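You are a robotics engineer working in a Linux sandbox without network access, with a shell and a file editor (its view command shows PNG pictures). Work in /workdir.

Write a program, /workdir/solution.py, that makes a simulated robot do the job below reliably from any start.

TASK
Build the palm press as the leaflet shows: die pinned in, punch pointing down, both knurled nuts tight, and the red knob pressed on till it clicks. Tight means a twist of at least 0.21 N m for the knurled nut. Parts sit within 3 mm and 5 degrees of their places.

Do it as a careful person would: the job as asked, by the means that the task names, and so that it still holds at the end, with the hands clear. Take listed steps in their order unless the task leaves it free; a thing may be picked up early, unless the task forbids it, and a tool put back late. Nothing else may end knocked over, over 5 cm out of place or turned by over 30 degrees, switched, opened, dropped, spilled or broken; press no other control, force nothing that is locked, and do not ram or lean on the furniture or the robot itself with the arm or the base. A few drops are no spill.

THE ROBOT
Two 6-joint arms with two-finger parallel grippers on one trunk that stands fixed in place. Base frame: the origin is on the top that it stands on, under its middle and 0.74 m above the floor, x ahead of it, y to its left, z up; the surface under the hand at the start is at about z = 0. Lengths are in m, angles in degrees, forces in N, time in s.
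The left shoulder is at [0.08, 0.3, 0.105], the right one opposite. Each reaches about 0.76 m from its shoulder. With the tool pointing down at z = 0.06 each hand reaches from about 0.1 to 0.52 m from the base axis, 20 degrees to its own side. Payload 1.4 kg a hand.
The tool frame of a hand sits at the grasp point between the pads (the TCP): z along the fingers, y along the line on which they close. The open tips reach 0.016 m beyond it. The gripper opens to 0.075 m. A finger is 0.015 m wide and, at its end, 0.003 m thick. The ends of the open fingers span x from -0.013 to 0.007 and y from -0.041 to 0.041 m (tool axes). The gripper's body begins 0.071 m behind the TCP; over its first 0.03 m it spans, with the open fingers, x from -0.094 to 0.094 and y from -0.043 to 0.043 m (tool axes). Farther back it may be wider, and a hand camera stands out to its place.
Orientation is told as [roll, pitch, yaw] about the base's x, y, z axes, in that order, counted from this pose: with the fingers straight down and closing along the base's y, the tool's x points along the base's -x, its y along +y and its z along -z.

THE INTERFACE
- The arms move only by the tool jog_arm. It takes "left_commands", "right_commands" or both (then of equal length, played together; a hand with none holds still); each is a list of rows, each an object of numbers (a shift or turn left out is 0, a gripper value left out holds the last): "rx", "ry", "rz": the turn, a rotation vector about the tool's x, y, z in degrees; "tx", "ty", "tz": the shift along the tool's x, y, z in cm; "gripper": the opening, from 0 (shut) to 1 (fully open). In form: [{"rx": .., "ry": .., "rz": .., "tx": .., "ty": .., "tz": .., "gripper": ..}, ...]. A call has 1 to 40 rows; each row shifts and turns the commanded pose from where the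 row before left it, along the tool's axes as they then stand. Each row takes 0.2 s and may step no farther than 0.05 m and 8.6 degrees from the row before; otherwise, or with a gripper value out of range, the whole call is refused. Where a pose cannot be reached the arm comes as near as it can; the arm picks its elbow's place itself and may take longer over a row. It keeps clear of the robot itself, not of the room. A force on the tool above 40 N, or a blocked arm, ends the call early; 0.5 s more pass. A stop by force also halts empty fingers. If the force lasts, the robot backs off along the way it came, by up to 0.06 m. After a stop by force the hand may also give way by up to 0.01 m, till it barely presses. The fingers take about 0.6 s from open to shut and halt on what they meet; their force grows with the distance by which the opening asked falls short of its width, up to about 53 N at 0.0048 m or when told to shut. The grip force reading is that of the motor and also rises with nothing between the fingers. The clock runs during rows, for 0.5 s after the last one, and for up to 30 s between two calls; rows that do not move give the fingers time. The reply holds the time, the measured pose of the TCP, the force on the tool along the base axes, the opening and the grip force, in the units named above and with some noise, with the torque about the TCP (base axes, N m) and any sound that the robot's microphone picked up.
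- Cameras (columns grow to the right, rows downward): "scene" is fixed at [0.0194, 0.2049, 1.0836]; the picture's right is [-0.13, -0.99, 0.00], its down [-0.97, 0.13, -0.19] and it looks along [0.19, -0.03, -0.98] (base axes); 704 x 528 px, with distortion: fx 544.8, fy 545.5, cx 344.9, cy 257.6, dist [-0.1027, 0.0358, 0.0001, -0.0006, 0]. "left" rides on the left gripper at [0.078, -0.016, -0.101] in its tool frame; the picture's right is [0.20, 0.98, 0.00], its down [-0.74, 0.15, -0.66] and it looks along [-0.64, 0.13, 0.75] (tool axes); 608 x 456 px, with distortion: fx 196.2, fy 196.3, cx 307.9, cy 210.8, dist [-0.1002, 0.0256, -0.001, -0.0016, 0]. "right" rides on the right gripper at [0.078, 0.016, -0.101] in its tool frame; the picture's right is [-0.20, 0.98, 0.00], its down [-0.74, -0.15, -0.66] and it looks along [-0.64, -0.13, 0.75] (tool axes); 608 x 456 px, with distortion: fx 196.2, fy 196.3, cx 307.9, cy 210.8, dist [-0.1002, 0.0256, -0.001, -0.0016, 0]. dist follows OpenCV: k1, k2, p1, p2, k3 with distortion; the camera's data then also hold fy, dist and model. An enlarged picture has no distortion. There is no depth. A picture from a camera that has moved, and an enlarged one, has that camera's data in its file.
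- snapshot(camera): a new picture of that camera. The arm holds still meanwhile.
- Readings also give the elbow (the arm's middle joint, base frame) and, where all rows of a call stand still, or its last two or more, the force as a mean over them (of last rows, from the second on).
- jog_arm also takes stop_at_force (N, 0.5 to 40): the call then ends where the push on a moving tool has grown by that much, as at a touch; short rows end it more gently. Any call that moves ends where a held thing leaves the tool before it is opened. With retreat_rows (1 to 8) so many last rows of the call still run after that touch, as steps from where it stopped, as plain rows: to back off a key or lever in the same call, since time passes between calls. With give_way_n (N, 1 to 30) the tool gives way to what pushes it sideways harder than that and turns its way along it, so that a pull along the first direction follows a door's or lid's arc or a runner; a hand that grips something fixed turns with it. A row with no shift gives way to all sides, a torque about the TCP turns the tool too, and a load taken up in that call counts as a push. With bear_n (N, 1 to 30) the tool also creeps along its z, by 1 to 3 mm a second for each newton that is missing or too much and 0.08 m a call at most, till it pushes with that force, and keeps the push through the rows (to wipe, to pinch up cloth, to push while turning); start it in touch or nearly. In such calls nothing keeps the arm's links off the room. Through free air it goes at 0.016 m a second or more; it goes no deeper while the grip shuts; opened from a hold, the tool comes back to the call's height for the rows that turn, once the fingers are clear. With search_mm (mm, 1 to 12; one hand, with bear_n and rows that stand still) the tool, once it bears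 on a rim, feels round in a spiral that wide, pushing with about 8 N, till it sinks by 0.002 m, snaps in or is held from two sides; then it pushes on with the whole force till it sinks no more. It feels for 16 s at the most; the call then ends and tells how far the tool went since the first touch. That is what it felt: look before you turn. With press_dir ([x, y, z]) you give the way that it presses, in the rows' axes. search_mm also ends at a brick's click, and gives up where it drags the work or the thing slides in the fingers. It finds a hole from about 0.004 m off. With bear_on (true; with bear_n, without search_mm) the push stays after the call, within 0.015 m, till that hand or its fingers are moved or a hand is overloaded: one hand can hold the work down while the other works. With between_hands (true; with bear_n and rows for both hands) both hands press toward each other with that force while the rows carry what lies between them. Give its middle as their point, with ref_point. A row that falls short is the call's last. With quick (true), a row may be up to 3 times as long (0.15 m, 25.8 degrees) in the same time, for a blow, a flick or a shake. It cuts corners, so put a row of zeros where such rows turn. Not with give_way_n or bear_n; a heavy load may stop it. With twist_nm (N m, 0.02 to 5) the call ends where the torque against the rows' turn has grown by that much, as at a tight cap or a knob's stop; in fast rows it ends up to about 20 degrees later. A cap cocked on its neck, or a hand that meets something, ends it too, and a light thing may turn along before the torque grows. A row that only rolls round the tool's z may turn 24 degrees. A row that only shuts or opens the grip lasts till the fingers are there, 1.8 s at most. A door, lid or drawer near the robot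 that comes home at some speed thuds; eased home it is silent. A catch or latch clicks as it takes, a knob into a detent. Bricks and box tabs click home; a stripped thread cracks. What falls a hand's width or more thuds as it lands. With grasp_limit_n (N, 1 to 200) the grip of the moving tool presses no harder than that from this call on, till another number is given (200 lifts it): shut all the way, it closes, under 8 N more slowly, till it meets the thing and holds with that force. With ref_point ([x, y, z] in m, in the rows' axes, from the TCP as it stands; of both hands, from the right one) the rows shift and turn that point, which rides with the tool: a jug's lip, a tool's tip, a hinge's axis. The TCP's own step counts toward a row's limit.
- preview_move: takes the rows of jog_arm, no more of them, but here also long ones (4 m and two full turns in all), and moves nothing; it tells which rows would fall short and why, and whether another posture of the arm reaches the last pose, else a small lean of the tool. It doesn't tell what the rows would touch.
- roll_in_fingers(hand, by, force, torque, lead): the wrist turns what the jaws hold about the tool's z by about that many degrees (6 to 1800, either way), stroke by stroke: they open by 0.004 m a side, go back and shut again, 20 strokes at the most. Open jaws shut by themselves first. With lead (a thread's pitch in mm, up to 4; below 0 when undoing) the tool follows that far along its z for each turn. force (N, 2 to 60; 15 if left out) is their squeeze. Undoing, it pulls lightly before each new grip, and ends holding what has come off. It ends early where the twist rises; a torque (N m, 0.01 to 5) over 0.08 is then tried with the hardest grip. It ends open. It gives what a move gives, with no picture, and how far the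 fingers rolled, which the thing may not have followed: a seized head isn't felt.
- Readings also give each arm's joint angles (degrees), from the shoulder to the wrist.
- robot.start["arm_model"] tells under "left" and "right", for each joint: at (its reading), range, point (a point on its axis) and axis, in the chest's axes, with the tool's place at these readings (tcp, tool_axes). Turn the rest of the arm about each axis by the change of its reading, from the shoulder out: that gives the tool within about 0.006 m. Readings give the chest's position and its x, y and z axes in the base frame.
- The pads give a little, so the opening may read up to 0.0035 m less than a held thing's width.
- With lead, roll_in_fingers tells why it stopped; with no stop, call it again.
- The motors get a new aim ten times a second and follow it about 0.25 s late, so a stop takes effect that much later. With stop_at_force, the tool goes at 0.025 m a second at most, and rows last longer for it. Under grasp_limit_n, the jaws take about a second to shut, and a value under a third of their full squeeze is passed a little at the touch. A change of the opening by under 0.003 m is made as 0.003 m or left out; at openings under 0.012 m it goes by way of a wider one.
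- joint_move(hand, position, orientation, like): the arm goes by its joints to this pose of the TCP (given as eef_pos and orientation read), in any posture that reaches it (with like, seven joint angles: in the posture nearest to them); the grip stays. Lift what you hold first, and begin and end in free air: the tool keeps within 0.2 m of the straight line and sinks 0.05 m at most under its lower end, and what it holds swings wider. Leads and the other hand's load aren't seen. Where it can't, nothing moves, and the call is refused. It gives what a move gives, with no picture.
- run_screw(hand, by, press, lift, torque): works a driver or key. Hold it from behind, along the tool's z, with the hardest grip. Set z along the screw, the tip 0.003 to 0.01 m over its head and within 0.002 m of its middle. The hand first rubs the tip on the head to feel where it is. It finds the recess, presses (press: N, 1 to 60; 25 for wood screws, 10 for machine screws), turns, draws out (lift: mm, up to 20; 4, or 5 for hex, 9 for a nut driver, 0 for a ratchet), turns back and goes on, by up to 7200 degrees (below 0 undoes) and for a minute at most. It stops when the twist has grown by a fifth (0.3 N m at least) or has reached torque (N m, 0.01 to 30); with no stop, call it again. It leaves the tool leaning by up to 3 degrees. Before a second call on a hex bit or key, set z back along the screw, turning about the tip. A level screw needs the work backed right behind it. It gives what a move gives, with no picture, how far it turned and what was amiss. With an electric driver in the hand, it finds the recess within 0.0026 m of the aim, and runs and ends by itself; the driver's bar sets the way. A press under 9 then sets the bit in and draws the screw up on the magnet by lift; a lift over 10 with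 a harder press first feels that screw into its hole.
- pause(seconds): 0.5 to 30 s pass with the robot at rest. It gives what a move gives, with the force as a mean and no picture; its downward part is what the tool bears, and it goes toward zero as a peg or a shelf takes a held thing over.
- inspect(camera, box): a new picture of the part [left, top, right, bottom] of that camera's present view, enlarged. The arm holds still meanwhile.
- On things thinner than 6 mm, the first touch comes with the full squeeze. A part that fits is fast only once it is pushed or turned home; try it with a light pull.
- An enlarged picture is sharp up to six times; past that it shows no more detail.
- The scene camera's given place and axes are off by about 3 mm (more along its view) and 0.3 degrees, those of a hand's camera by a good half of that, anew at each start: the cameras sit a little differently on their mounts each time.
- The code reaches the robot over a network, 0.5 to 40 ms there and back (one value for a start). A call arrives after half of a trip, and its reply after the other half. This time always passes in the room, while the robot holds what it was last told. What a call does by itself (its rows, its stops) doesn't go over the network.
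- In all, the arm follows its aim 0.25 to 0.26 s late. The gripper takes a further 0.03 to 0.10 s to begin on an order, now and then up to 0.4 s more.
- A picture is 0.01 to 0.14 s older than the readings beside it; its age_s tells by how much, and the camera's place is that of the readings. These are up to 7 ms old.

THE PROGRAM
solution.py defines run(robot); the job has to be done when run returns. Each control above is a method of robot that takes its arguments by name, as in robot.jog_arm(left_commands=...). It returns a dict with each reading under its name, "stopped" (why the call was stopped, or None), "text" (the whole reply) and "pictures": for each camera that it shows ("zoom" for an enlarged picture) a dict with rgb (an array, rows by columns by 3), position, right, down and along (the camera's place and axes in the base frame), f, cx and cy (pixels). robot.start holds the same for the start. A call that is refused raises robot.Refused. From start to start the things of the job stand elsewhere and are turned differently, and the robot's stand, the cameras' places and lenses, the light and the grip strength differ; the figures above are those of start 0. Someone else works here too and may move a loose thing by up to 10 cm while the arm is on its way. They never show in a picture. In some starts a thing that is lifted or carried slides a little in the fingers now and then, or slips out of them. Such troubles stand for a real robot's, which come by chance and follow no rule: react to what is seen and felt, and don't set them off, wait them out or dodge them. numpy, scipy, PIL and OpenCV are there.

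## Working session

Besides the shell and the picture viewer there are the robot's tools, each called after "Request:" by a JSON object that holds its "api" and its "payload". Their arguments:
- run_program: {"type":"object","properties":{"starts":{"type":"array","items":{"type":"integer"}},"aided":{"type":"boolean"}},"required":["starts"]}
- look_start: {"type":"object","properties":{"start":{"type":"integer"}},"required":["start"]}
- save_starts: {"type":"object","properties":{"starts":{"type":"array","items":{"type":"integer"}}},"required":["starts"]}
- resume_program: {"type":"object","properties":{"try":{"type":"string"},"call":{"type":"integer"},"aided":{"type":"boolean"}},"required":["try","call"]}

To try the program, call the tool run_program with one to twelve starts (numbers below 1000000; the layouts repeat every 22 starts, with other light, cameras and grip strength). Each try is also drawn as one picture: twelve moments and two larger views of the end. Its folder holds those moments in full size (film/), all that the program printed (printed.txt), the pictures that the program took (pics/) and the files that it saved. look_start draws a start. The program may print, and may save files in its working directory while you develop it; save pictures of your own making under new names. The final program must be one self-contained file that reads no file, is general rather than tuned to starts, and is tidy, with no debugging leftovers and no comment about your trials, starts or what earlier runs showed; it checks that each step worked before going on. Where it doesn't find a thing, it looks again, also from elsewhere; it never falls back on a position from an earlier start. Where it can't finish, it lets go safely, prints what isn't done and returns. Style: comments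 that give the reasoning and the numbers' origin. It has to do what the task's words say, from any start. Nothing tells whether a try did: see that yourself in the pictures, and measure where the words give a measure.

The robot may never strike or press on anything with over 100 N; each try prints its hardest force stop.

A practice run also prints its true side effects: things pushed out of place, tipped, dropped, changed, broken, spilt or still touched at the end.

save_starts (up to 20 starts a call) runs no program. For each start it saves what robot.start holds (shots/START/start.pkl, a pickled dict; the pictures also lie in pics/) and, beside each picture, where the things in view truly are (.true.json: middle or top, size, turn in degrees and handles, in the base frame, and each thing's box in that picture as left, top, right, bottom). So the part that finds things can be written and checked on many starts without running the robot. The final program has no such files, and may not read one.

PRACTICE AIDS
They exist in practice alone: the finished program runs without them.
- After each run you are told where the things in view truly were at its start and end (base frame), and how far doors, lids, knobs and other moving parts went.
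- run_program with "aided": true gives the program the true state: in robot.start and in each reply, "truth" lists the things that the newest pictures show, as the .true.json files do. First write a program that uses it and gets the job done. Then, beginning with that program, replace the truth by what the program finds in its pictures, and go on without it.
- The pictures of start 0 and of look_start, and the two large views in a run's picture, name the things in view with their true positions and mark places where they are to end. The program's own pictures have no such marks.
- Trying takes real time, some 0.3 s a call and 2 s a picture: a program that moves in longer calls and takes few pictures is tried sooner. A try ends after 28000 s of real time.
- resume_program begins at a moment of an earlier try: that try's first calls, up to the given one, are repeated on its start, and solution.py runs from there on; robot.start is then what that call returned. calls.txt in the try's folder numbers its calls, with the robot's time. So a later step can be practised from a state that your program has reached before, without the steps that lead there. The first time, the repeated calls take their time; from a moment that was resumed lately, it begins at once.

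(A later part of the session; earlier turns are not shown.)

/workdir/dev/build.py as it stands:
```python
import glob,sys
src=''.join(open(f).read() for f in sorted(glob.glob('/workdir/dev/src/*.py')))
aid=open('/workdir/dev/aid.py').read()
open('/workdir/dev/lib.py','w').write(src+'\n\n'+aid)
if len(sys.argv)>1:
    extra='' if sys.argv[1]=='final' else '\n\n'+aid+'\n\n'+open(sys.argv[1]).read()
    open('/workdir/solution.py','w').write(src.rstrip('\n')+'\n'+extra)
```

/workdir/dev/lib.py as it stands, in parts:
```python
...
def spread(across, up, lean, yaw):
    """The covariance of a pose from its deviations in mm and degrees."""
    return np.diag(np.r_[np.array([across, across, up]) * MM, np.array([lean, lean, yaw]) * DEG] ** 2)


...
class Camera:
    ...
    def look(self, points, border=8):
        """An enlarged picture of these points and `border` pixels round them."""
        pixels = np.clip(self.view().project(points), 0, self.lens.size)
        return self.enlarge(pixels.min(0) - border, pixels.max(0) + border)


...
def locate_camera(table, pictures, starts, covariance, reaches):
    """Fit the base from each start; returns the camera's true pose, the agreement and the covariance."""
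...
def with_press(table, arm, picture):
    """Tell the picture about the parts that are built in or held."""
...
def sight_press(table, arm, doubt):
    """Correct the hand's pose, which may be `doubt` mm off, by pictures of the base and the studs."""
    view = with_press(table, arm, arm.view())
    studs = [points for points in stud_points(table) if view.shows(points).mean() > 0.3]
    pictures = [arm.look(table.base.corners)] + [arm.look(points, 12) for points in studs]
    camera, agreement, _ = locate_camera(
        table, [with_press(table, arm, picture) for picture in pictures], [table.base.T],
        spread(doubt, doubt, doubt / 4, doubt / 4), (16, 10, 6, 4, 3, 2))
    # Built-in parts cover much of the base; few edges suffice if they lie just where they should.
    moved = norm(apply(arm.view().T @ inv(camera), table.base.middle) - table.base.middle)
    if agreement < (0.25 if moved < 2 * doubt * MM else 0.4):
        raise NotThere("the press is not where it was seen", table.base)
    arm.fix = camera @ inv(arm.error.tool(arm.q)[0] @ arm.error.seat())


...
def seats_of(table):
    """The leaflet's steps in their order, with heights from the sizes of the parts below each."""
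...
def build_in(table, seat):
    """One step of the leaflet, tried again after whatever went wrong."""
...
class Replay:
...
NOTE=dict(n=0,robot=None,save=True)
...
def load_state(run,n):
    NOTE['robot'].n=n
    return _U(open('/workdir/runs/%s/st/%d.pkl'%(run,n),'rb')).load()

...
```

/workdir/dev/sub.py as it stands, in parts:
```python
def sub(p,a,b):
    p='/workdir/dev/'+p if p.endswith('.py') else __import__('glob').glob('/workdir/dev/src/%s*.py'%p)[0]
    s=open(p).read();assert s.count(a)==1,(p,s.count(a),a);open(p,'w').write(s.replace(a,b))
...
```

View /workdir/view/x.png

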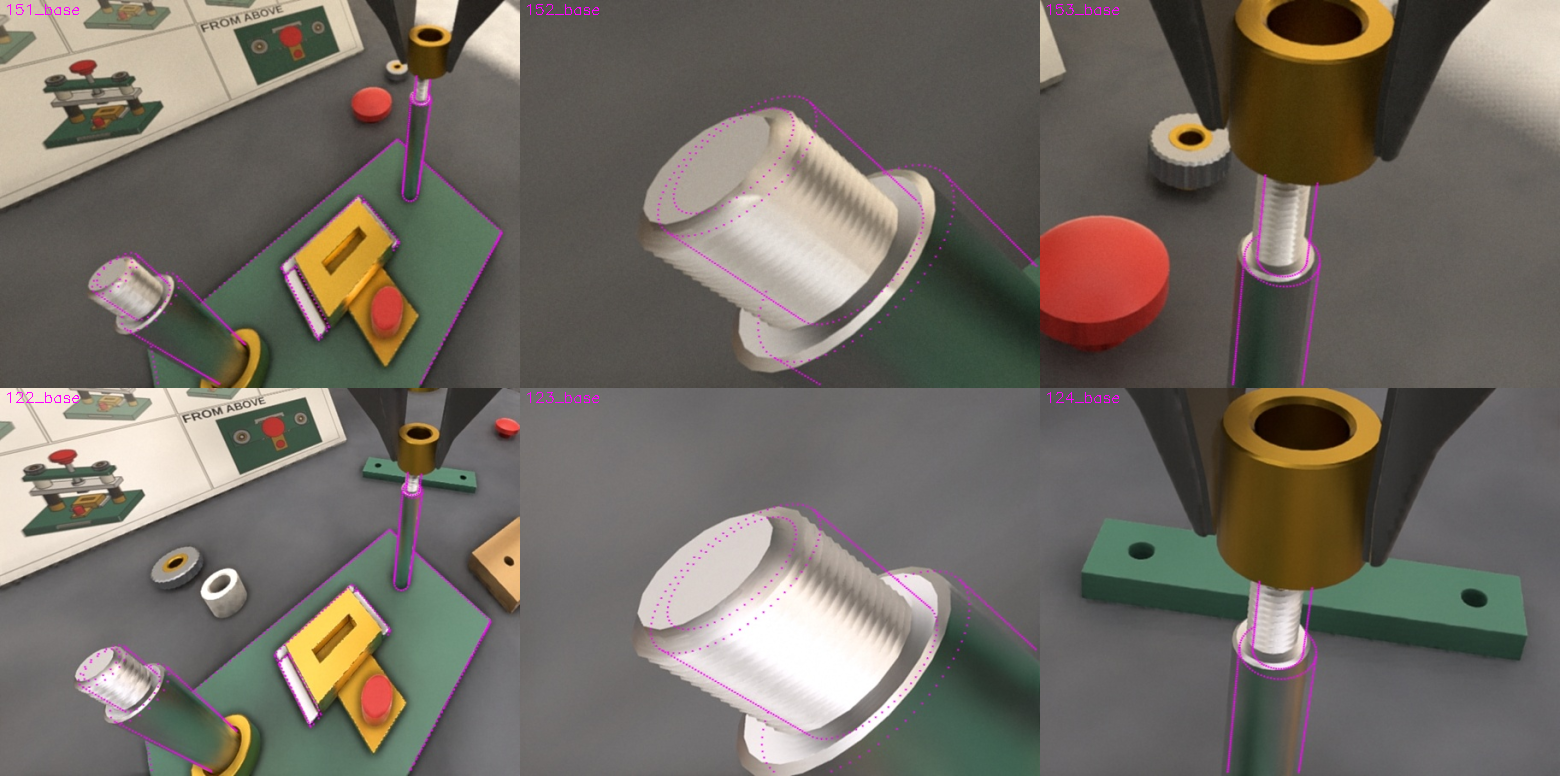

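```bash
cd /workdir/dev; cat src/30_pictures.py src/60_survey.py; sed -n 1,75p src/45_hand.py
```

```text
# ---------------------------------------------------------------- measuring in pictures

class Picture:
    """A picture, its lens, and the camera's pose T (x to the right, y down, z along the view)."""

    def __init__(self, data):
        self.rgb = data["rgb"]
        self.size = np.array(self.rgb.shape[1::-1])
        u, _, v = np.linalg.svd(np.array([data["right"], data["down"], data["along"]]).T)
        self.T = self.read = pose(u @ v, data["position"])
        self.focal = np.array([data["f"], data.get("fy", data["f"])])
        self.centre = np.array([data["cx"], data["cy"]])
        self.dist = np.array(data["dist"][:4]) if "dist" in data else np.zeros(4)
        self.smooth = cv2.GaussianBlur(self.rgb.astype(np.float32), (0, 0), 1.0)
        self.hiders = []    # (solids, pose) of whatever is known to stand in the view
        self.rough = False  # whether T may be several degrees off

    @property
    def eye(self):
        return self.T[:3, 3]

    def project(self, points):
        local = apply(inv(self.T), points)
        x, y = (local[..., k] / np.maximum(local[..., 2], 1e-3) for k in (0, 1))
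        k1, k2, p1, p2 = self.dist
        r2 = np.minimum(x * x + y * y, 9.0)
        k = 1 + k1 * r2 + k2 * r2 * r2
        return np.stack([x * k + 2 * p1 * x * y + p2 * (r2 + 2 * x * x),
                         y * k + p1 * (r2 + 2 * y * y) + 2 * p2 * x * y], -1) * self.focal + self.centre

    def rays(self, pixels):
        flat = (np.reshape(pixels, (-1, 1, 2)) - self.centre) / self.focal
        flat = cv2.undistortPoints(flat, np.eye(3), self.dist)[:, 0]
        return np.c_[flat, np.ones(len(flat))] @ self.T[:3, :3].T

    def on_level(self, pixels, z):
        """Where the pixels' rays meet the level z; far away if they never do."""
        rays = self.rays(pixels)
        return self.eye + rays * (z - self.eye[2]) / np.minimum(rays[:, 2:], -1e-3)

    def shows(self, points, border=3):
        """Which points lie inside the frame and behind nothing known."""
        pixels = self.project(points)
        shown = ((pixels > border) & (pixels < self.size - 1 - border)).all(1)
        shown &= (points - self.eye) @ self.T[:3, 2] > 0.01
        for solids, T in self.hiders:
            shown &= ~hidden(solids, T, self.eye, points)
        return shown


@functools.cache
def ball_round(*solids):
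    """The middle of a ball that holds the solids, and its radius squared."""
    corners = np.vstack([solid.corners for solid in solids])
    return corners.mean(0), 1.05 * ((corners - corners.mean(0)) ** 2).sum(1).max()


def hidden(solids, T, eye, points):
    # Only rays that pass through the ball round the solids need a closer test.
    middle, square = ball_round(*solids)
    way, rays = apply(T, middle) - eye, points - eye
    hid = (rays @ way) ** 2 > (way @ way - square) * np.einsum("ij,ij->i", rays, rays)
    if hid.any():
        back = inv(T)
        eye, points = apply(back, eye), apply(back, points[hid])
        hid[hid] = np.any([solid.hides(eye, points) for solid in solids], axis=0)
    return hid


def outline(solids, T, picture, spacing=4, only=None):
    """Points every few pixels along the edges in view (or `only` some solids'), their pixels and normals."""
    eye = apply(inv(T), picture.eye)
    drawn = [solid.outline(eye, spacing * norm(eye - solid.corners.mean(0)) / picture.focal[0])
             for solid in only or solids if solid.edges]
    points = apply(T, np.vstack([p for p, _ in drawn]))
    along = np.vstack([t for _, t in drawn]) @ T[:3, :3].T
    shown = picture.shows(points) & ~hidden(solids, T, picture.eye, points)
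    points, along = points[shown], along[shown]
    pixels = picture.project(points)
    run = picture.project(points + 0.1 * MM * along) - pixels
    run /= np.linalg.norm(run, axis=1, keepdims=True) + 1e-12
    return points, pixels, np.c_[-run[:, 1], run[:, 0]]


def find_edges(picture, pixels, normals, reach):
    """Along each normal: how far off the likeliest change of colour lies, and how sharp it is."""
    steps = np.arange(-reach - 1, reach + 1.01, 0.5)
    across = (pixels[:, None] + steps[:, None] * normals[:, None]).astype(np.float32)
    aside = (normals[:, None, ::-1] * [1, -1]).astype(np.float32)
    colour = sum(cv2.remap(picture.smooth, across + np.float32(k) * aside, None, cv2.INTER_CUBIC,
                           borderMode=cv2.BORDER_REPLICATE) for k in (-1.5, 0, 1.5)) / 3
    slope, steps = np.linalg.norm(colour[:, 2:] - colour[:, :-2], axis=2), steps[1:-1]
    before, here, after = slope[:, :-2], slope[:, 1:-1], slope[:, 2:]
    nearness = np.exp(-0.5 * (steps[1:-1] / (0.7 * reach)) ** 2)
    merit = np.where((here >= before) & (here > after), np.sqrt(here) * nearness, 0)
    best = np.arange(len(merit)), merit.argmax(1)
    a, b, c = before[best], here[best], after[best]
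    offset = steps[1:-1][best[1]] + 0.25 * (a - c) / np.minimum(a - 2 * b + c, -1e-6)
    return offset, np.where(merit[best] > 0, b, 0)


def evidence(solids, T, picture):
    """How far the edges found beat chance (0.4), summed over the solids as standard scores.

    So a pose that explains more of the picture wins, and small telling features have their say.
    """
    total = 0.0
    for solid in solids:
        _, pixels, normals = outline(solids, T, picture, only=[solid]) if solid.edges else ((), (), ())
        if len(pixels):
            offset, sharp = find_edges(picture, pixels, normals, 3)
            total += (np.mean((np.abs(offset) < 1.5) & (sharp > 3)) - 0.4) * np.sqrt(len(pixels))
    return total


def spread(across, up, lean, yaw):
    """The covariance of a pose from its deviations in mm and degrees."""
    return np.diag(np.r_[np.array([across, across, up]) * MM, np.array([lean, lean, yaw]) * DEG] ** 2)


def fit(solids, T, pictures, covariance, reaches=(12, 8, 5, 3, 3, 2), about=(0, 0, 0)):
    """Move the solids till their edges lie on those of the pictures.

    The search narrows through `reaches` (pixels), and the pose is held to T by `covariance`,
    which counts from the point `about` of the solids' frame. Returns the pose, the share of
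    edge points that agree within a pixel, and the new covariance.
    """
    start, prior, agreement = T @ pose(at=about), np.linalg.inv(covariance), 0.0
    now, information = start, prior
    for reach in reaches:
        rows, offsets, sharpness = [], [], []
        for picture in pictures:
            points, pixels, normals = outline(solids, now @ pose(at=-np.array(about)), picture)
            if len(points):
                pull = np.stack([((picture.project(points + 1e-5 * axis) - pixels) * normals).sum(1)
                                 for axis in np.eye(3)], axis=1) / 1e-5
                rows.append(np.c_[pull, np.cross(points - now[:3, 3], pull)])
                offset, sharp = find_edges(picture, pixels, normals, reach)
                offsets.append(offset)
                sharpness.append(sharp)
        if sum(map(len, rows)) < 10:
            return T, 0.0, covariance
        J, offset, sharp = np.vstack(rows), np.concatenate(offsets), np.concatenate(sharpness)
        step, gone = np.zeros(6), between(start, now)
        for scale in np.array([0.6, 0.4, 0.25, 0.25]) * reach:
            # Faint and stray edges count less. Neighbouring points err alike, so each one is
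            # taken as good to 2 pixels only.
            weight = np.clip((sharp - 1.5) / 5, 0, 1) / (1 + ((offset - J @ step) / scale) ** 2) ** 2 / 4
            information = (J.T * weight) @ J + prior
            step = np.linalg.solve(information, (J.T * weight) @ offset - prior @ gone)
        now = nudged(now, step)
        agreement = np.mean((np.abs(offset - J @ step) < 1) & (sharp > 3))
    return now @ pose(at=-np.array(about)), agreement, np.linalg.inv(information)


# ---------------------------------------------------------------- learning the arms' errors

def locate_camera(table, pictures, starts, covariance, reaches):
    """Fit the base from each start; returns the camera's true pose, the agreement and the covariance."""
    picture = pictures[0]
    seen, agreement, covariance = max(
        (fit(BASE.solids, start, pictures, covariance, reaches, apply(inv(start), picture.eye))
         for start in starts), key=lambda result: result[1])
    camera = table.base.T @ inv(seen) @ picture.T
    for each in pictures: note("base", each, BASE, seen, ag=agreement, moved=between(picture.T, camera))
    return camera, agreement, covariance


def learn_from_base(table, arm, loose):
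    """One sighting for the arm's error model; `loose` while the camera may be several degrees off."""
    picture = arm.look(table.base.corners, 25 if loose else 10)
    base = table.base.T
    starts = [base]
    if loose:
        clues = Clues(picture, base[:3, 3], 2.5 * MM)
        for _ in range(2):
            middle = picture.project(base[:3, 3])
            old, new = picture.rays([middle, middle + clues.match(BASE, base, 20)[1]])
            swing = turn(np.cross(old, new) / norm(old) / norm(new))
            base = pose(swing, picture.eye - swing @ picture.eye) @ base
        starts = [nudged(base, np.r_[0, 0, 0, new / norm(new) * roll * DEG]) for roll in (0, -4, 4)]
    camera, agreement, covariance = locate_camera(
        table, [picture], starts, spread(20, 20, 5, 5) if loose else spread(5, 5, 1.5, 1.5),
        (20, 14, 10, 8, 5, 4, 3, 2) if loose else (10, 6, 4, 3, 2))
    if agreement > 0.55:
        arm.error.learn(arm.q, camera, covariance)
    return agreement > 0.55


def views_of_base(table, arm):
    """Postures that differ in every joint and from which the hand's camera sees the base."""
    toward = np.arctan2(*(table.base.T[:3, 3] - ARM_BASE[arm.side])[1::-1])
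    # Heading (from the line to the base), tilt, the tool's distance from the base, its height.
    for heading, tilt, back, height in ((0, 25, 60, 230), (-45, 30, 40, 240), (-85, 15, 0, 220),
                                        (-20, 45, 100, 220), (20, 20, 130, 210), (50, 35, 40, 230),
                                        (90, 15, 30, 215), (10, 25, -10, 215)):
        heading = toward + heading * DEG
        at = table.base.T[:3, 3] + rz(heading) @ [-back * MM, 0, height * MM]
        # The wrist bends only so far: lean the hand outward till the arm reaches the pose.
        poses = [nudged(hand(at, heading, tilt * DEG), np.r_[0, 0, 0, rz(toward) @ [0, -lean * DEG, 0]])
                 for lean in range(0, 40, 5)]
        q = arm.error.joints(poses)
        q = q[joint_room(q) > 4 * DEG][:1]
        if len(q) and table.clearance(arm, q, FULL_GAP, table.standing())[0] > 25 * MM:
            yield q[0]


def calibrate(table, arm):
    learnt = 0
    for q in views_of_base(table, arm):
        table.travel(arm, q)
        learnt += learn_from_base(table, arm, loose=learnt < 3)
    if learnt < 4:
        raise Trouble(f"the {arm.side} hand's camera does not make out the press base")


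def find_base(table, camera):
    """Look for the base with this camera; a hand first goes high up in front of the mast."""
    for arm in table.arms:
        table.park(arm)
        arm.error.forget()
    table.things, table.base = [], None
    if camera in table.arms:
        table.travel(camera, np.r_[60 * DEG, LIFTED, 50 * DEG])
    survey(table, camera, [BASE])
    if not table.things:
        raise Trouble("the press base is not in view")
    T, view = table.best(BASE)[0].T, camera.view()
    if view.rough:
        # The base stands level, so its seeming lean is the camera's own.
        T = pose(at=view.eye) @ pose(tipping(T[:3, 2]).T) @ pose(at=-view.eye) @ T
    table.base = Thing(BASE, shift(*T[:2, 3]) @ spin(yaw_of(T)))
    table.things = [table.base]


def square_up(table):
    """Move the world so that the feet of the arms learnt so far stand where they are said to.

    The arms know better than the first view where on the table the base is, and how it is turned.
    """
    learnt = [arm.error for arm in table.arms if arm.error.sightings]
    seen, said = np.array([error.foot for error in learnt]), np.array([ARM_BASE[error.side] for error in learnt])
    move = shift(*said.mean(0)[:2]) @ spin(np.arctan2(*(seen[0] - seen[-1])[:2])) @ shift(*-seen.mean(0)[:2])
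    table.base.T = move @ table.base.T
    for error in learnt:
        error.move_world(move)


def set_up(table):
    """Find the base, learn both arms' errors from it, and look the table over."""
    for camera in (table.scene, *table.arms):
        try:
            find_base(table, camera)
            for arm in table.arms:
                calibrate(table, arm)
                square_up(table)
            pictures = []
            for arm in table.arms[::-1]:
                table.travel(arm, np.r_[35 * DEG, LIFTED, 0])
                pictures.append(arm.snapshot())
            find_leaflet(table, pictures)
            table.things += [Thing(wall, shift(*table.base.T[:2, 3])) for wall in WALLS]
            return look_over(table, [*PARTS, BLOCK, REST])
        except Trouble as trouble:
            last = trouble
    raise last


# ---------------------------------------------------------------- the hand's shape (tool frame)
# From the robot's description, with the wedge of the fingers measured in pictures of the hand.

TIP_DEPTH = 16 * MM


def finger(sign):
    """One finger, in two convex pieces, with its pad in the plane y = 0."""
    def piece(*profile):
        return Wedge([(x, sign * y, z) for x, z in profile
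                      for y in (0, np.interp(z, (-48, 0, 16), (26, 8, 3)))])
    return [piece((7, 16), (-7, 16), (-46, -30), (-62, -48), (-62, -64), (7, -64), (7, -48)),
            piece((-46, -30), (-96, -52), (-96, -64), (-46, -64), (-46, -48))]


FINGERS = {sign: finger(sign) for sign in (1, -1)}
FINGER_SKIN = {sign: surface_points(pieces) for sign, pieces in FINGERS.items()}
HAND_BODY = [Box((-96, 8), (-43, 43), (-88, -64)), Box((-96, -70), (-15, 15), (-110, -88)),
             Cylinder(58, (-140, -88), at=(-44, 0))]


def camera_mount(side):
    y = -16 * MIRROR[side]
    return [Box((63, 96), (y - 14, y + 14), (-122, -88)),
            Wedge([(x, middle + dy, z + dz) for x, middle, z in ((-15, 0, -120), (78, y, -110))
                   for dy in (-5, 5) for dz in (-5, 5)])]


BODY_SKIN = {side: surface_points(HAND_BODY + camera_mount(side), 7 * MM) for side in MIRROR}
LINK_RADIUS = 0.045


def hand_skin(side, gap):
    return np.vstack([FINGER_SKIN[sign] + [0, sign * gap / 2, 0] for sign in FINGERS]
                     + [BODY_SKIN[side]])


def link_points(joints):
    """Centres of the balls that stand for the upper arm, the forearm and the wrist."""
    share = np.linspace(0, 1, 7)[:, None]
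    return np.concatenate([joints[:, k, None] + share * (joints[:, k + 1] - joints[:, k])[:, None]
                           for k in range(3)], axis=1)


# ---------------------------------------------------------------- cameras and arms

class Barred(Trouble):
    """The robot keeps the hand short of its aim, to stay clear of itself."""


class Camera:
    def __init__(self, robot, name):
        self.robot, self.name = robot, name
        self.lens = Picture(robot.start["pictures"][name])
        self.grey = table_colour(self.lens)

    def place(self, picture):
        """Give the picture the best known pose of the camera."""
        picture.grey, picture.hiders = self.grey, []
        return picture

    def view(self):
        """The camera's whole field as it is now, without taking a picture."""
        return self.place(self.lens)

    def snapshot(self):
        return self.place(Picture(self.robot.snapshot(camera=self.name)["pictures"][self.name]))

    def enlarge(self, low, high):
        """The part of the field between two pixels, but enlarged no more than the sharp six times."""
        size = self.lens.size
        half = np.minimum(np.maximum((high - low) / 2, size / 12), size / 2)
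        middle = np.clip((low + high) / 2, half, size - half)
```

```bash
cd /workdir/dev; cat sub.py; python3 - <<'E'
from sub import *
sub('70','''    pictures = [arm.look(table.base.corners)] + [arm.look(points, 12) for points in studs]
    camera, agreement, _ = locate_camera(
        table, [with_press(table, arm, picture) for picture in pictures], [table.base.T],
        spread(doubt, doubt, doubt / 4, doubt / 4), (16, 10, 6, 4, 3, 2))
''','''    pictures = [arm.look(table.base.corners)] + [arm.look(points, 12) for points in studs]
    locate = functools.partial(locate_camera, table, [with_press(table, arm, picture) for picture in pictures],
                               [table.base.T], spread(doubt, doubt, doubt / 4, doubt / 4))
    found = [locate((16, 10, 6, 4, 3, 2))]
    if found[0][1] < 0.5:
        # On a stud right in front of the lens, one millimetre is some fifty pixels.
        found.append(locate((60, 40, 25, 16, 10, 6, 4, 3, 2)))
    camera, agreement, _ = max(found, key=lambda result: result[1])
''')
E
python3 build.py
cat > o_rp.py <<'E'
from lib import *
import lib
run,n,until=sys.argv[1],int(sys.argv[2]),int(sys.argv[3])
R=Replay('/workdir/runs/'+run,until); NOTE['robot']=R; NOTE['save']=False
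table,number=load_state(run,n); R.n=n
seats=seats_of(table)
try:
    for seat in seats[number:]: build_in(table,seat)
except Replay.End as e: print('end',e)
E
python3 o_rp.py 041_start153 283 306 | cut -c1-150 | tail -12; grep state ../runs/041_start159/log.txt | head -5
```

```text
def sub(p,a,b):
    p='/workdir/dev/'+p if p.endswith('.py') else __import__('glob').glob('/workdir/dev/src/%s*.py'%p)[0]
    s=open(p).read();assert s.count(a)==1,(p,s.count(a),a);open(p,'w').write(s.replace(a,b))
def between(p,a,b,new):
    "replace from the start of a up to (not including) b; b=None: to the end"
    p='/workdir/dev/'+p if p.endswith('.py') else __import__('glob').glob('/workdir/dev/src/%s*.py'%p)[0]
    s=open(p).read();assert s.count(a)==1,(p,s.count(a),a);i=s.index(a);j=len(s) if b is None else s.index(b,i+1);open(p,'w').write(s[:i]+new+s[j:])
298 base press base ag=0.64 moved=[ 0.55  0.11 -0.54  0.21 -0.12  0.23]
298 base press base ag=0.64 moved=[ 0.55  0.11 -0.54  0.21 -0.12  0.23]
298 base press base ag=0.64 moved=[ 0.55  0.11 -0.54  0.21 -0.12  0.23]
300 lower  aim=128.0mm off=[-0.46  0.42 -0.73  0.22  0.08  0.  ] force=[1.5, -2.2, 3.0] push=-0.0mm
301 held collar ag=0.58 moved=[-0.57  0.61  0.46  0.95  1.98  0.  ] grip=[-1.9   0.01  9.2 ]
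304 base press base ag=0.32 moved=[-0.45  0.02  0.85 -0.11  0.21 -0.12]
304 base press base ag=0.32 moved=[-0.45  0.02  0.85 -0.11  0.21 -0.12]
304 base press base ag=0.32 moved=[-0.45  0.02  0.85 -0.11  0.21 -0.12]
304 base press base ag=0.68 moved=[-1.07 -0.77 -0.29 -0.03 -0.01 -0.39]
304 base press base ag=0.68 moved=[-1.07 -0.77 -0.29 -0.03 -0.01 -0.39]
304 base press base ag=0.68 moved=[-1.07 -0.77 -0.29 -0.03 -0.01 -0.39]
end 305
101 state  x=(0,)
144 state  x=(1,)
202 state  x=(2,)
246 state  x=(3,)
339 state  x=(4,)
```

```bash
cd /workdir/dev; python3 o_rp.py 041_start159 246 296 | cut -c1-150 | tail -5; cat ../runs/04[01]*/log.txt | grep " base#" | awk '{print $5}' | sed 's/ag=//' | sed 's/mm//' | awk '{b=int($1*10); if($1>1)b=-1; h[b]++} END{for(k in h)print k,h[k]}' | sort -n; sed -n 1,290p src/70_handling.py
```

```text
292 base press base ag=0.36 moved=[-0.35 -0.22  1.07 -0.06  0.35 -0.21]
292 base press base ag=0.67 moved=[-1.42 -1.24 -0.3   0.15  0.11 -0.36]
292 base press base ag=0.67 moved=[-1.42 -1.24 -0.3   0.15  0.11 -0.36]
292 base press base ag=0.67 moved=[-1.42 -1.24 -0.3   0.15  0.11 -0.36]
end 293
2 2
3 38
4 64
5 98
6 323
7 478
8 483
9 40
10 3


# ---------------------------------------------------------------- choosing a grip

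SPARE_GAP = 14 * MM     # the fingers open this much wider than the part to go round it
SQUEEZE = 8 * MM        # this much narrower to hold it; the full force comes from 4.8 mm on
LET_GO = 5 * MM         # and this much to let go of it in the press
LIFT = 45 * MM          # a part goes straight up so far: over its neighbours, the rod out of its block
# The table lets the hand lean about 40 degrees to its back and 50 to the camera's side.
ANY_TILT = (-44, -37, -30, -20, -10, 0, 10, 20, 30, 40, 47, 54)


class Grip:
    """The tool's pose in a part's frame, and the width that the fingers close on."""

    def __init__(self, T, width, liking=1.0, key=None, slant=(0, 0, 0)):
        self.T, self.width, self.liking, self.key, self.slant = T, width, liking, key, slant

    def over(self, T, height):
        """The tool's pose on its way down to the part at T; `slant` is that way's in the part's frame."""
        return pose(at=height * (UP + T[:3, :3] @ self.slant)) @ T @ self.T


def closing_axes(kind, T, axis):
    """The directions, level or nearly, in which the fingers can close along this axis of a part at T."""
    if kind.round and not axis[2]:
        if abs(T[2, 2]) > 0.98:
            return [T[:3, :3] @ rz(angle * DEG) @ axis for angle in range(0, 360, 15)]
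        across = np.cross(T[:3, 2], UP)
        return [across / norm(across), -across / norm(across)]
    return [T[:3, :3] @ axis * sense for sense in (1, -1) if abs(T[2, :3] @ axis) < 0.35]


def grips_on(kind, T, tilts, floor):
    """Ways to take a part that lies at T: pads level, fingers down or leaning along the pads."""
    floor = max(floor, apply(T, kind.corners)[:, 2].min())
    for number, (point, axis, width, below, liking) in enumerate(kind.grips):
        pinch = apply(T, point)
        for (way, closing), tilt in itertools.product(enumerate(closing_axes(kind, T, axis)), np.array(tilts) * DEG):
            rot = hand(pinch, np.arctan2(-closing[0], closing[1]), tilt)[:3, :3]
            rot = turn(np.cross(rot[:, 1], closing)) @ rot
            by_socket = kind is RAM and number == BY_SOCKET
            if by_socket:
                # The socket is only 8 mm long, so the tips' leading corner goes right up to the plate.
                if rot[:, 2] @ T[:3, 2] > -0.55:
                    continue
                pad = np.array([-7 * MM * np.sign(rot[:, 0] @ T[:3, 2]), 0, TIP_DEPTH])
            else:
                # The lowest corner of the 14 mm wide tips stays 2.5 mm over the table. Where that
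                # leaves too little of the pads on a low part, the pinch moves toward that corner.
                drop = min(below, pinch[2] - floor - 2.5 * MM) - 7 * MM * abs(np.sin(tilt))
                depth = max(TIP_DEPTH - drop / np.cos(tilt), 0)
                aside = min(max(depth - 14 * MM, 0) / max(np.tan(abs(tilt)), 0.1), 5 * MM) * np.sign(tilt)
                pad = np.array([aside, 0, min(depth, 14 * MM)])
            # Grips near 15 degrees give the camera its best view of the part in the fingers,
            # and a ram plate that stands upright is safer held by its plate.
            liked = liking * (1 - 0.25 * abs(tilt - 15 * DEG)) * (0.1 if by_socket and T[2, 2] > 0.9 else 1)
            pads = [(pad, liked)]
            if from_arms(pinch) < 0.12:
                # Next to an arm's foot the hand gains room by taking the part 4 mm off the pads' middle.
                along = np.cross(closing, UP)
                off = pad - 4 * MM * np.sign(along @ from_foot(pinch)) * along @ rot
                pads += [(off, 0.7 * liked)] * bool(abs(off[0]) < 5 * MM and off[2] < 14.5 * MM)
            for pad, liked in pads:
                grip = inv(T) @ pose(rot, pinch - rot @ pad)
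                # Grips that differ only by a turn of a round part serve alike at the other end.
                key = (number, *np.round(grip[2] * [20, 20, 20, 500]), round(norm(grip[:2, 3]) * 500),
                       0 if kind.round else way)
                yield Grip(grip, width, liked, key, 0.5 * UP * by_socket)


class Seat:
    """A part's place in the press: its pose T there (x, y, z on the base), and how it gets there.

    entries: heights over T at which it meets something that it has to slip over or into, the
    first one first; marks: the points of the part that meet it; slides: it may be let go on the
    way down, once the post comes near the palm; flat: 0 to 1, the merit left to a hand that leans
    over 50 degrees there, which is low for parts that are better stood up on the table first;
    through: the part whose hole it passes first, and that hole's middle.
    """

    def __init__(self, table, kind, x, y, z, entries, marks=((0, 0, 0),), slides=False, hover=12, flat=0.1,
                 through=None):
        self.kind, self.base, self.at = kind, table.base, np.array([x, y, z]) * MM
        self.entries, self.marks, self.slides = np.array(entries) * MM, np.array(marks) * MM, slides
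        self.hover, self.flat, self.through = self.entries[0] + hover * MM, flat, through
        self.relays = []    # where a part for it has been set down so far, to be taken another way

    @property
    def T(self):
        return self.base.T @ pose(at=self.at)

    def poses(self):
        turns = [spin(angle * DEG) for angle in range(0, 360, 15)] if self.kind.round else [np.eye(4)]
        return [self.T @ turned @ alike for turned in turns for alike in self.kind.alike]


def comfort(q):
    """0 to 1: room to the joints' ends, and distance from the wrist's singular sideways posture."""
    room = np.minimum(joint_room(q), 75 * DEG - np.abs(np.nan_to_num(q[..., 4]) - np.pi / 2)).min(-1)
    return ramp(room, 1.5 * DEG, 8.5 * DEG)


def joints_above(arm, tools, heights):
    """Joint angles for each tool pose raised by each of the heights."""
    raised_tools = np.repeat(np.array(tools)[:, None], len(heights), axis=1)
    raised_tools[..., 2, 3] += heights
    return arm.error.joints(raised_tools).reshape(len(tools), len(heights), 6)


def pick_merit(table, arm, thing, T, grip, q):
    """0 to 1 for a pick with joint angles q (from the grip up); 0 where the hand has no room."""
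    gap = min(grip.width + SPARE_GAP, FULL_GAP)
    room = table.clearance(arm, q, gap, table.standing(thing), floor=False).min()
    skin = apply(grip.T, hand_skin(arm.side, gap))
    itself = Thing(thing.kind, np.eye(4)).distance(skin).min()
    room = min(room, apply(T @ grip.T, BODY_SKIN[arm.side])[:, 2].min())
    clear = room > 2 * MM and itself > 1 * MM and apply(T, skin)[:, 2].min() > 1.5 * MM
    return np.interp(room / MM, (2, 6, 15), (0.05, 0.4, 1)) if clear else 0


def plan_seating(table, arm, seat, grip, thing, planned=()):
    """The best of the seat's equal poses for this grip: (merit, pose, height to let go at)."""
    poses = [T for T in [*planned, *seat.poses()] if (T @ grip.T)[2, 2] < 0.1]
    if not poses:
        return 0, None, None
    heights = np.linspace(0, seat.hover, int(seat.hover / (6 * MM)) + 2)
    q = joints_above(arm, [T @ grip.T for T in poses], heights[[0, -1]])
    if seat.kind is NUT:
        # There has to be room for a quarter turn clockwise.
        q = np.hstack([q, joints_above(arm, [T @ spin(-90 * DEG) @ grip.T for T in poses], [0])])
    # The nearer arm is the stiffer and the more exact one.
    merits = (comfort(q) * (1 - 0.3 * np.abs(np.nan_to_num(q[:, 0, 5])) / np.pi)
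              * (1.25 - norm(seat.T[:2, 3] - ARM_BASE[arm.side][:2])))
    merits *= np.interp([np.arccos(-(T @ grip.T)[2, 2] * 0.999) / DEG for T in poses], (42, 50), (1, seat.flat))
    if seat.kind.round and seat.kind is not SPRING:
        # A camera that looks along the axis does not see how the part leans in the fingers. Such a
        # grip is useless for the pin and the rod, and a last resort for the others.
        ray = apply(grip.T @ arm.error.seat(), (0, 0, 0)) - seat.kind.middle
        merits *= np.interp(np.arctan2(norm(ray[:2]), abs(ray[2])) / DEG, (12, 28), (0 if seat.through else 0.12, 1))
    best = 0, None, None
    for k in np.argsort(-merits)[:8]:
        if merits[k] <= best[0]:
            break
        path = joints_above(arm, [poses[k] @ grip.T], heights)[0]
        room = table.clearance(arm, np.nan_to_num(path), grip.width + LET_GO, table.standing(thing))
        lowest = 0
        if seat.slides:
            lowest = 1 + max(np.flatnonzero(room < 5 * MM), default=-1)
            if lowest >= len(heights) or heights[lowest] > 60 * MM:
                continue
        least = room[lowest:].min()
        merit = merits[k] * np.interp(least, (-1 * MM, 0, 5 * MM), (0, 0.5, 1)) * (1 - 3 * heights[lowest])
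        if merit > best[0]:
            best = merit, poses[k], heights[lowest]
    return best


def reachable_grips(table, thing, T, tilts):
    """(merit, arm, grip, joint path) for each grip on the part at T that an arm reaches; best first."""
    options, grips = [], list(grips_on(thing.kind, T, tilts, table.floor(apply(T, thing.kind.middle))))
    for arm in table.arms if grips else ():
        paths = arm.error.joints([grip.over(T, height) for grip in grips
                                  for height in np.linspace(0, LIFT, 4)]).reshape(-1, 4, 6)
        for grip, path, ease in zip(grips, paths, comfort(paths)):
            if ease > 0:
                liking = grip.liking * (1 - 0.1 * abs(path[0, 5]) / np.pi)
                liking *= 0.1 ** sum(np.abs(path[0] - q).max() < 20 * DEG for q in arm.shunned)
                options.append((ease * liking, arm, grip, path))
    return sorted(options, key=lambda option: -option[0])


class Plan:
    """Which arm takes a part by which grip, the pose it goes to, and how far over it it is let go."""

    def __init__(self, merit=0.0, arm=None, grip=None, goal=None, release=0.0):
        self.merit, self.arm, self.grip, self.goal, self.release = merit, arm, grip, goal, release


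def tipped(kind, T):
    """How far a part is from upright; lying on a face that it is gripped by counts as worse."""
    on_grip_face = not kind.round and abs(T[2, :3] @ kind.grips[0][1]) > 0.7
    return min(lean_of(T @ alike) for alike in kind.alike) + 45 * DEG * on_grip_face


def plan_direct(table, thing, T, seat, seatings):
    """The best way from pose T on the table straight to the seat; `seatings` saves work between calls."""
    best = Plan()
    tilts = ANY_TILT if tipped(thing.kind, T) > 30 * DEG else range(-10, 41, 10)
    for merit, arm, grip, path in reachable_grips(table, thing, T, tilts):
        if merit <= best.merit:
            break
        if (arm, grip.key) not in seatings:
            seatings[arm, grip.key] = grip, plan_seating(table, arm, seat, grip, thing)
        like, (seating, goal, release) = seatings[arm, grip.key]
        if merit * seating > best.merit:
            merit *= seating * pick_merit(table, arm, thing, T, grip, path)
            if merit > best.merit:
                best = Plan(merit, arm, grip, goal @ spin(yaw_of(like.T @ inv(grip.T)) * thing.kind.round), release)
    return best


def free_spots(table, thing):
    """Places on the table with room for the part and a hand, well apart, the roomiest first."""
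    spots = np.mgrid[0.14:0.43:0.02, -0.5:0.51:0.02, 0.01:0.02].reshape(3, -1).T
    room = nearest(spots[:, None], table.standing(thing) + MAST + KEPT_OUT, 0.2) - thing.kind.radius
    merit = np.minimum(room, 0.06) - 0.3 * np.abs(from_arms(spots) - 0.28) - 0.03 * np.abs(spots[:, 1])
    chosen = []
    for k in np.argsort(-merit):
        if room[k] > 10 * MM and all(norm(spots[k] - other) > 0.06 for other in chosen):
            chosen.append(spots[k])
    return chosen[:12]


def ways_to_set_down(arm, kind, T, grip):
    """Poses over the origin that a turn about the closing axis brings the part into.

    Yields (merit, the rest, the pose to let go at). Where the hand would meet the table first, the
    part is let go a little short of its rest or a few millimetres over it, and settles by itself.
    """
    closing, skin = grip.T[:3, 1], apply(grip.T, hand_skin(arm.side, grip.width + LET_GO))
    ups = [(rest @ alike)[2, :3] for rest, alike in itertools.product(kind.rests, kind.alike)]
    if kind.round and abs(closing[2]) < 0.5:
        ups = [np.cross(closing, UP) * side * norm(up[:2]) + up[2] * UP for up in ups for side in (1, -1)]
    elif kind.round:
        ups = [T[2, :3]]
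    for k, up in enumerate(ups):
        if abs(up @ closing) > 0.1 or any(up @ earlier > 0.99 for earlier in ups[:k]):
            continue
        rot, options = tipping(T[:3, :3] @ up).T @ T[:3, :3], []
        for short in (0, 8, -8, 16, -16):
            goal = kind.resting(rot @ turn(closing * short * DEG))
            drop = max(3 * MM - apply(goal, skin)[:, 2].min(), 0)
            options.append((1 - abs(short) / 40 - drop / (20 * MM), kind.resting(rot), raised(goal, drop)))
        merit, rest, goal = max(options, key=lambda option: option[0])
        # The pin and the rod stand on a few millimetres, so they are not stood up from lying.
        stood_up = kind in (PIN, ROD) and up[2] > 0.9 and T[2, 2] < 0.9
        if merit > 0.2 and (goal @ grip.T)[2, 2] < -0.5 and not stood_up:
            yield merit, rest, goal


def placings(spots):
    return [shift(*spot[:2]) @ spin(yaw * DEG) for spot in spots for yaw in range(0, 360, 30)]


def plan_relay(table, thing, seat, seatings):
    """A place and pose on the table from which the part can be seated, or else stands more upright."""
    kind, best, tried = thing.kind, Plan(), {}
    places = placings([spot for spot in free_spots(table, thing)
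                       if all(norm(spot[:2] - earlier[:2]) > 0.04 for earlier in seat.relays[-3:])])
    now = tipped(kind, thing.T)
    options = []
    for merit, arm, grip, path in reachable_grips(table, thing, thing.T, ANY_TILT):
        if len(options) > 150:
            break
        merit *= pick_merit(table, arm, thing, thing.T, grip, path)
        for ease, rest, goal in ways_to_set_down(arm, kind, thing.T, grip) if merit and places else ():
            if tipped(kind, rest) < now + 15 * DEG:
                options.append((merit * ease, arm, grip, rest, goal))
    for merit, arm, grip, rest, goal in sorted(options, key=lambda option: -option[0]):
        # Without a way on to the seat, a move is still worth something if it rights the part,
        # and a little if it only gives the fingers more room.
        anyway = 0.1 if tipped(kind, rest) < now - 35 * DEG else 0.002
        q = joints_above(arm, [place @ goal @ grip.T for place in places], np.linspace(0, LIFT, 4))
        merits, looked = merit * comfort(q) * np.linspace(1, 0.9, len(q)), 0
        for k in np.argsort(-merits):
            if merits[k] * (1 if len(tried) < 40 else anyway) <= best.merit or looked >= 6:
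                break
            value = merits[k] * pick_merit(table, arm, thing, places[k] @ goal, grip, q[k])
            if value > best.merit:
                name, looked = tuple(np.round((places[k] @ rest)[:3].ravel(), 2)), looked + 1
                if name not in tried and len(tried) < 40:
                    tried[name] = plan_direct(table, thing, places[k] @ rest, seat, seatings).merit
                value *= max(min(tried.get(name, 0) / 0.5, 1), anyway)
                if value > best.merit:
                    best = Plan(value, arm, grip, places[k] @ goal)
                if value > 0.7 * merit:
                    return best
    return best


# ---------------------------------------------------------------- picking up

class NotThere(Trouble):
    """A thing is not where it was taken to be."""

    def __init__(self, text, thing):
        super().__init__(text)
        self.thing = thing
```

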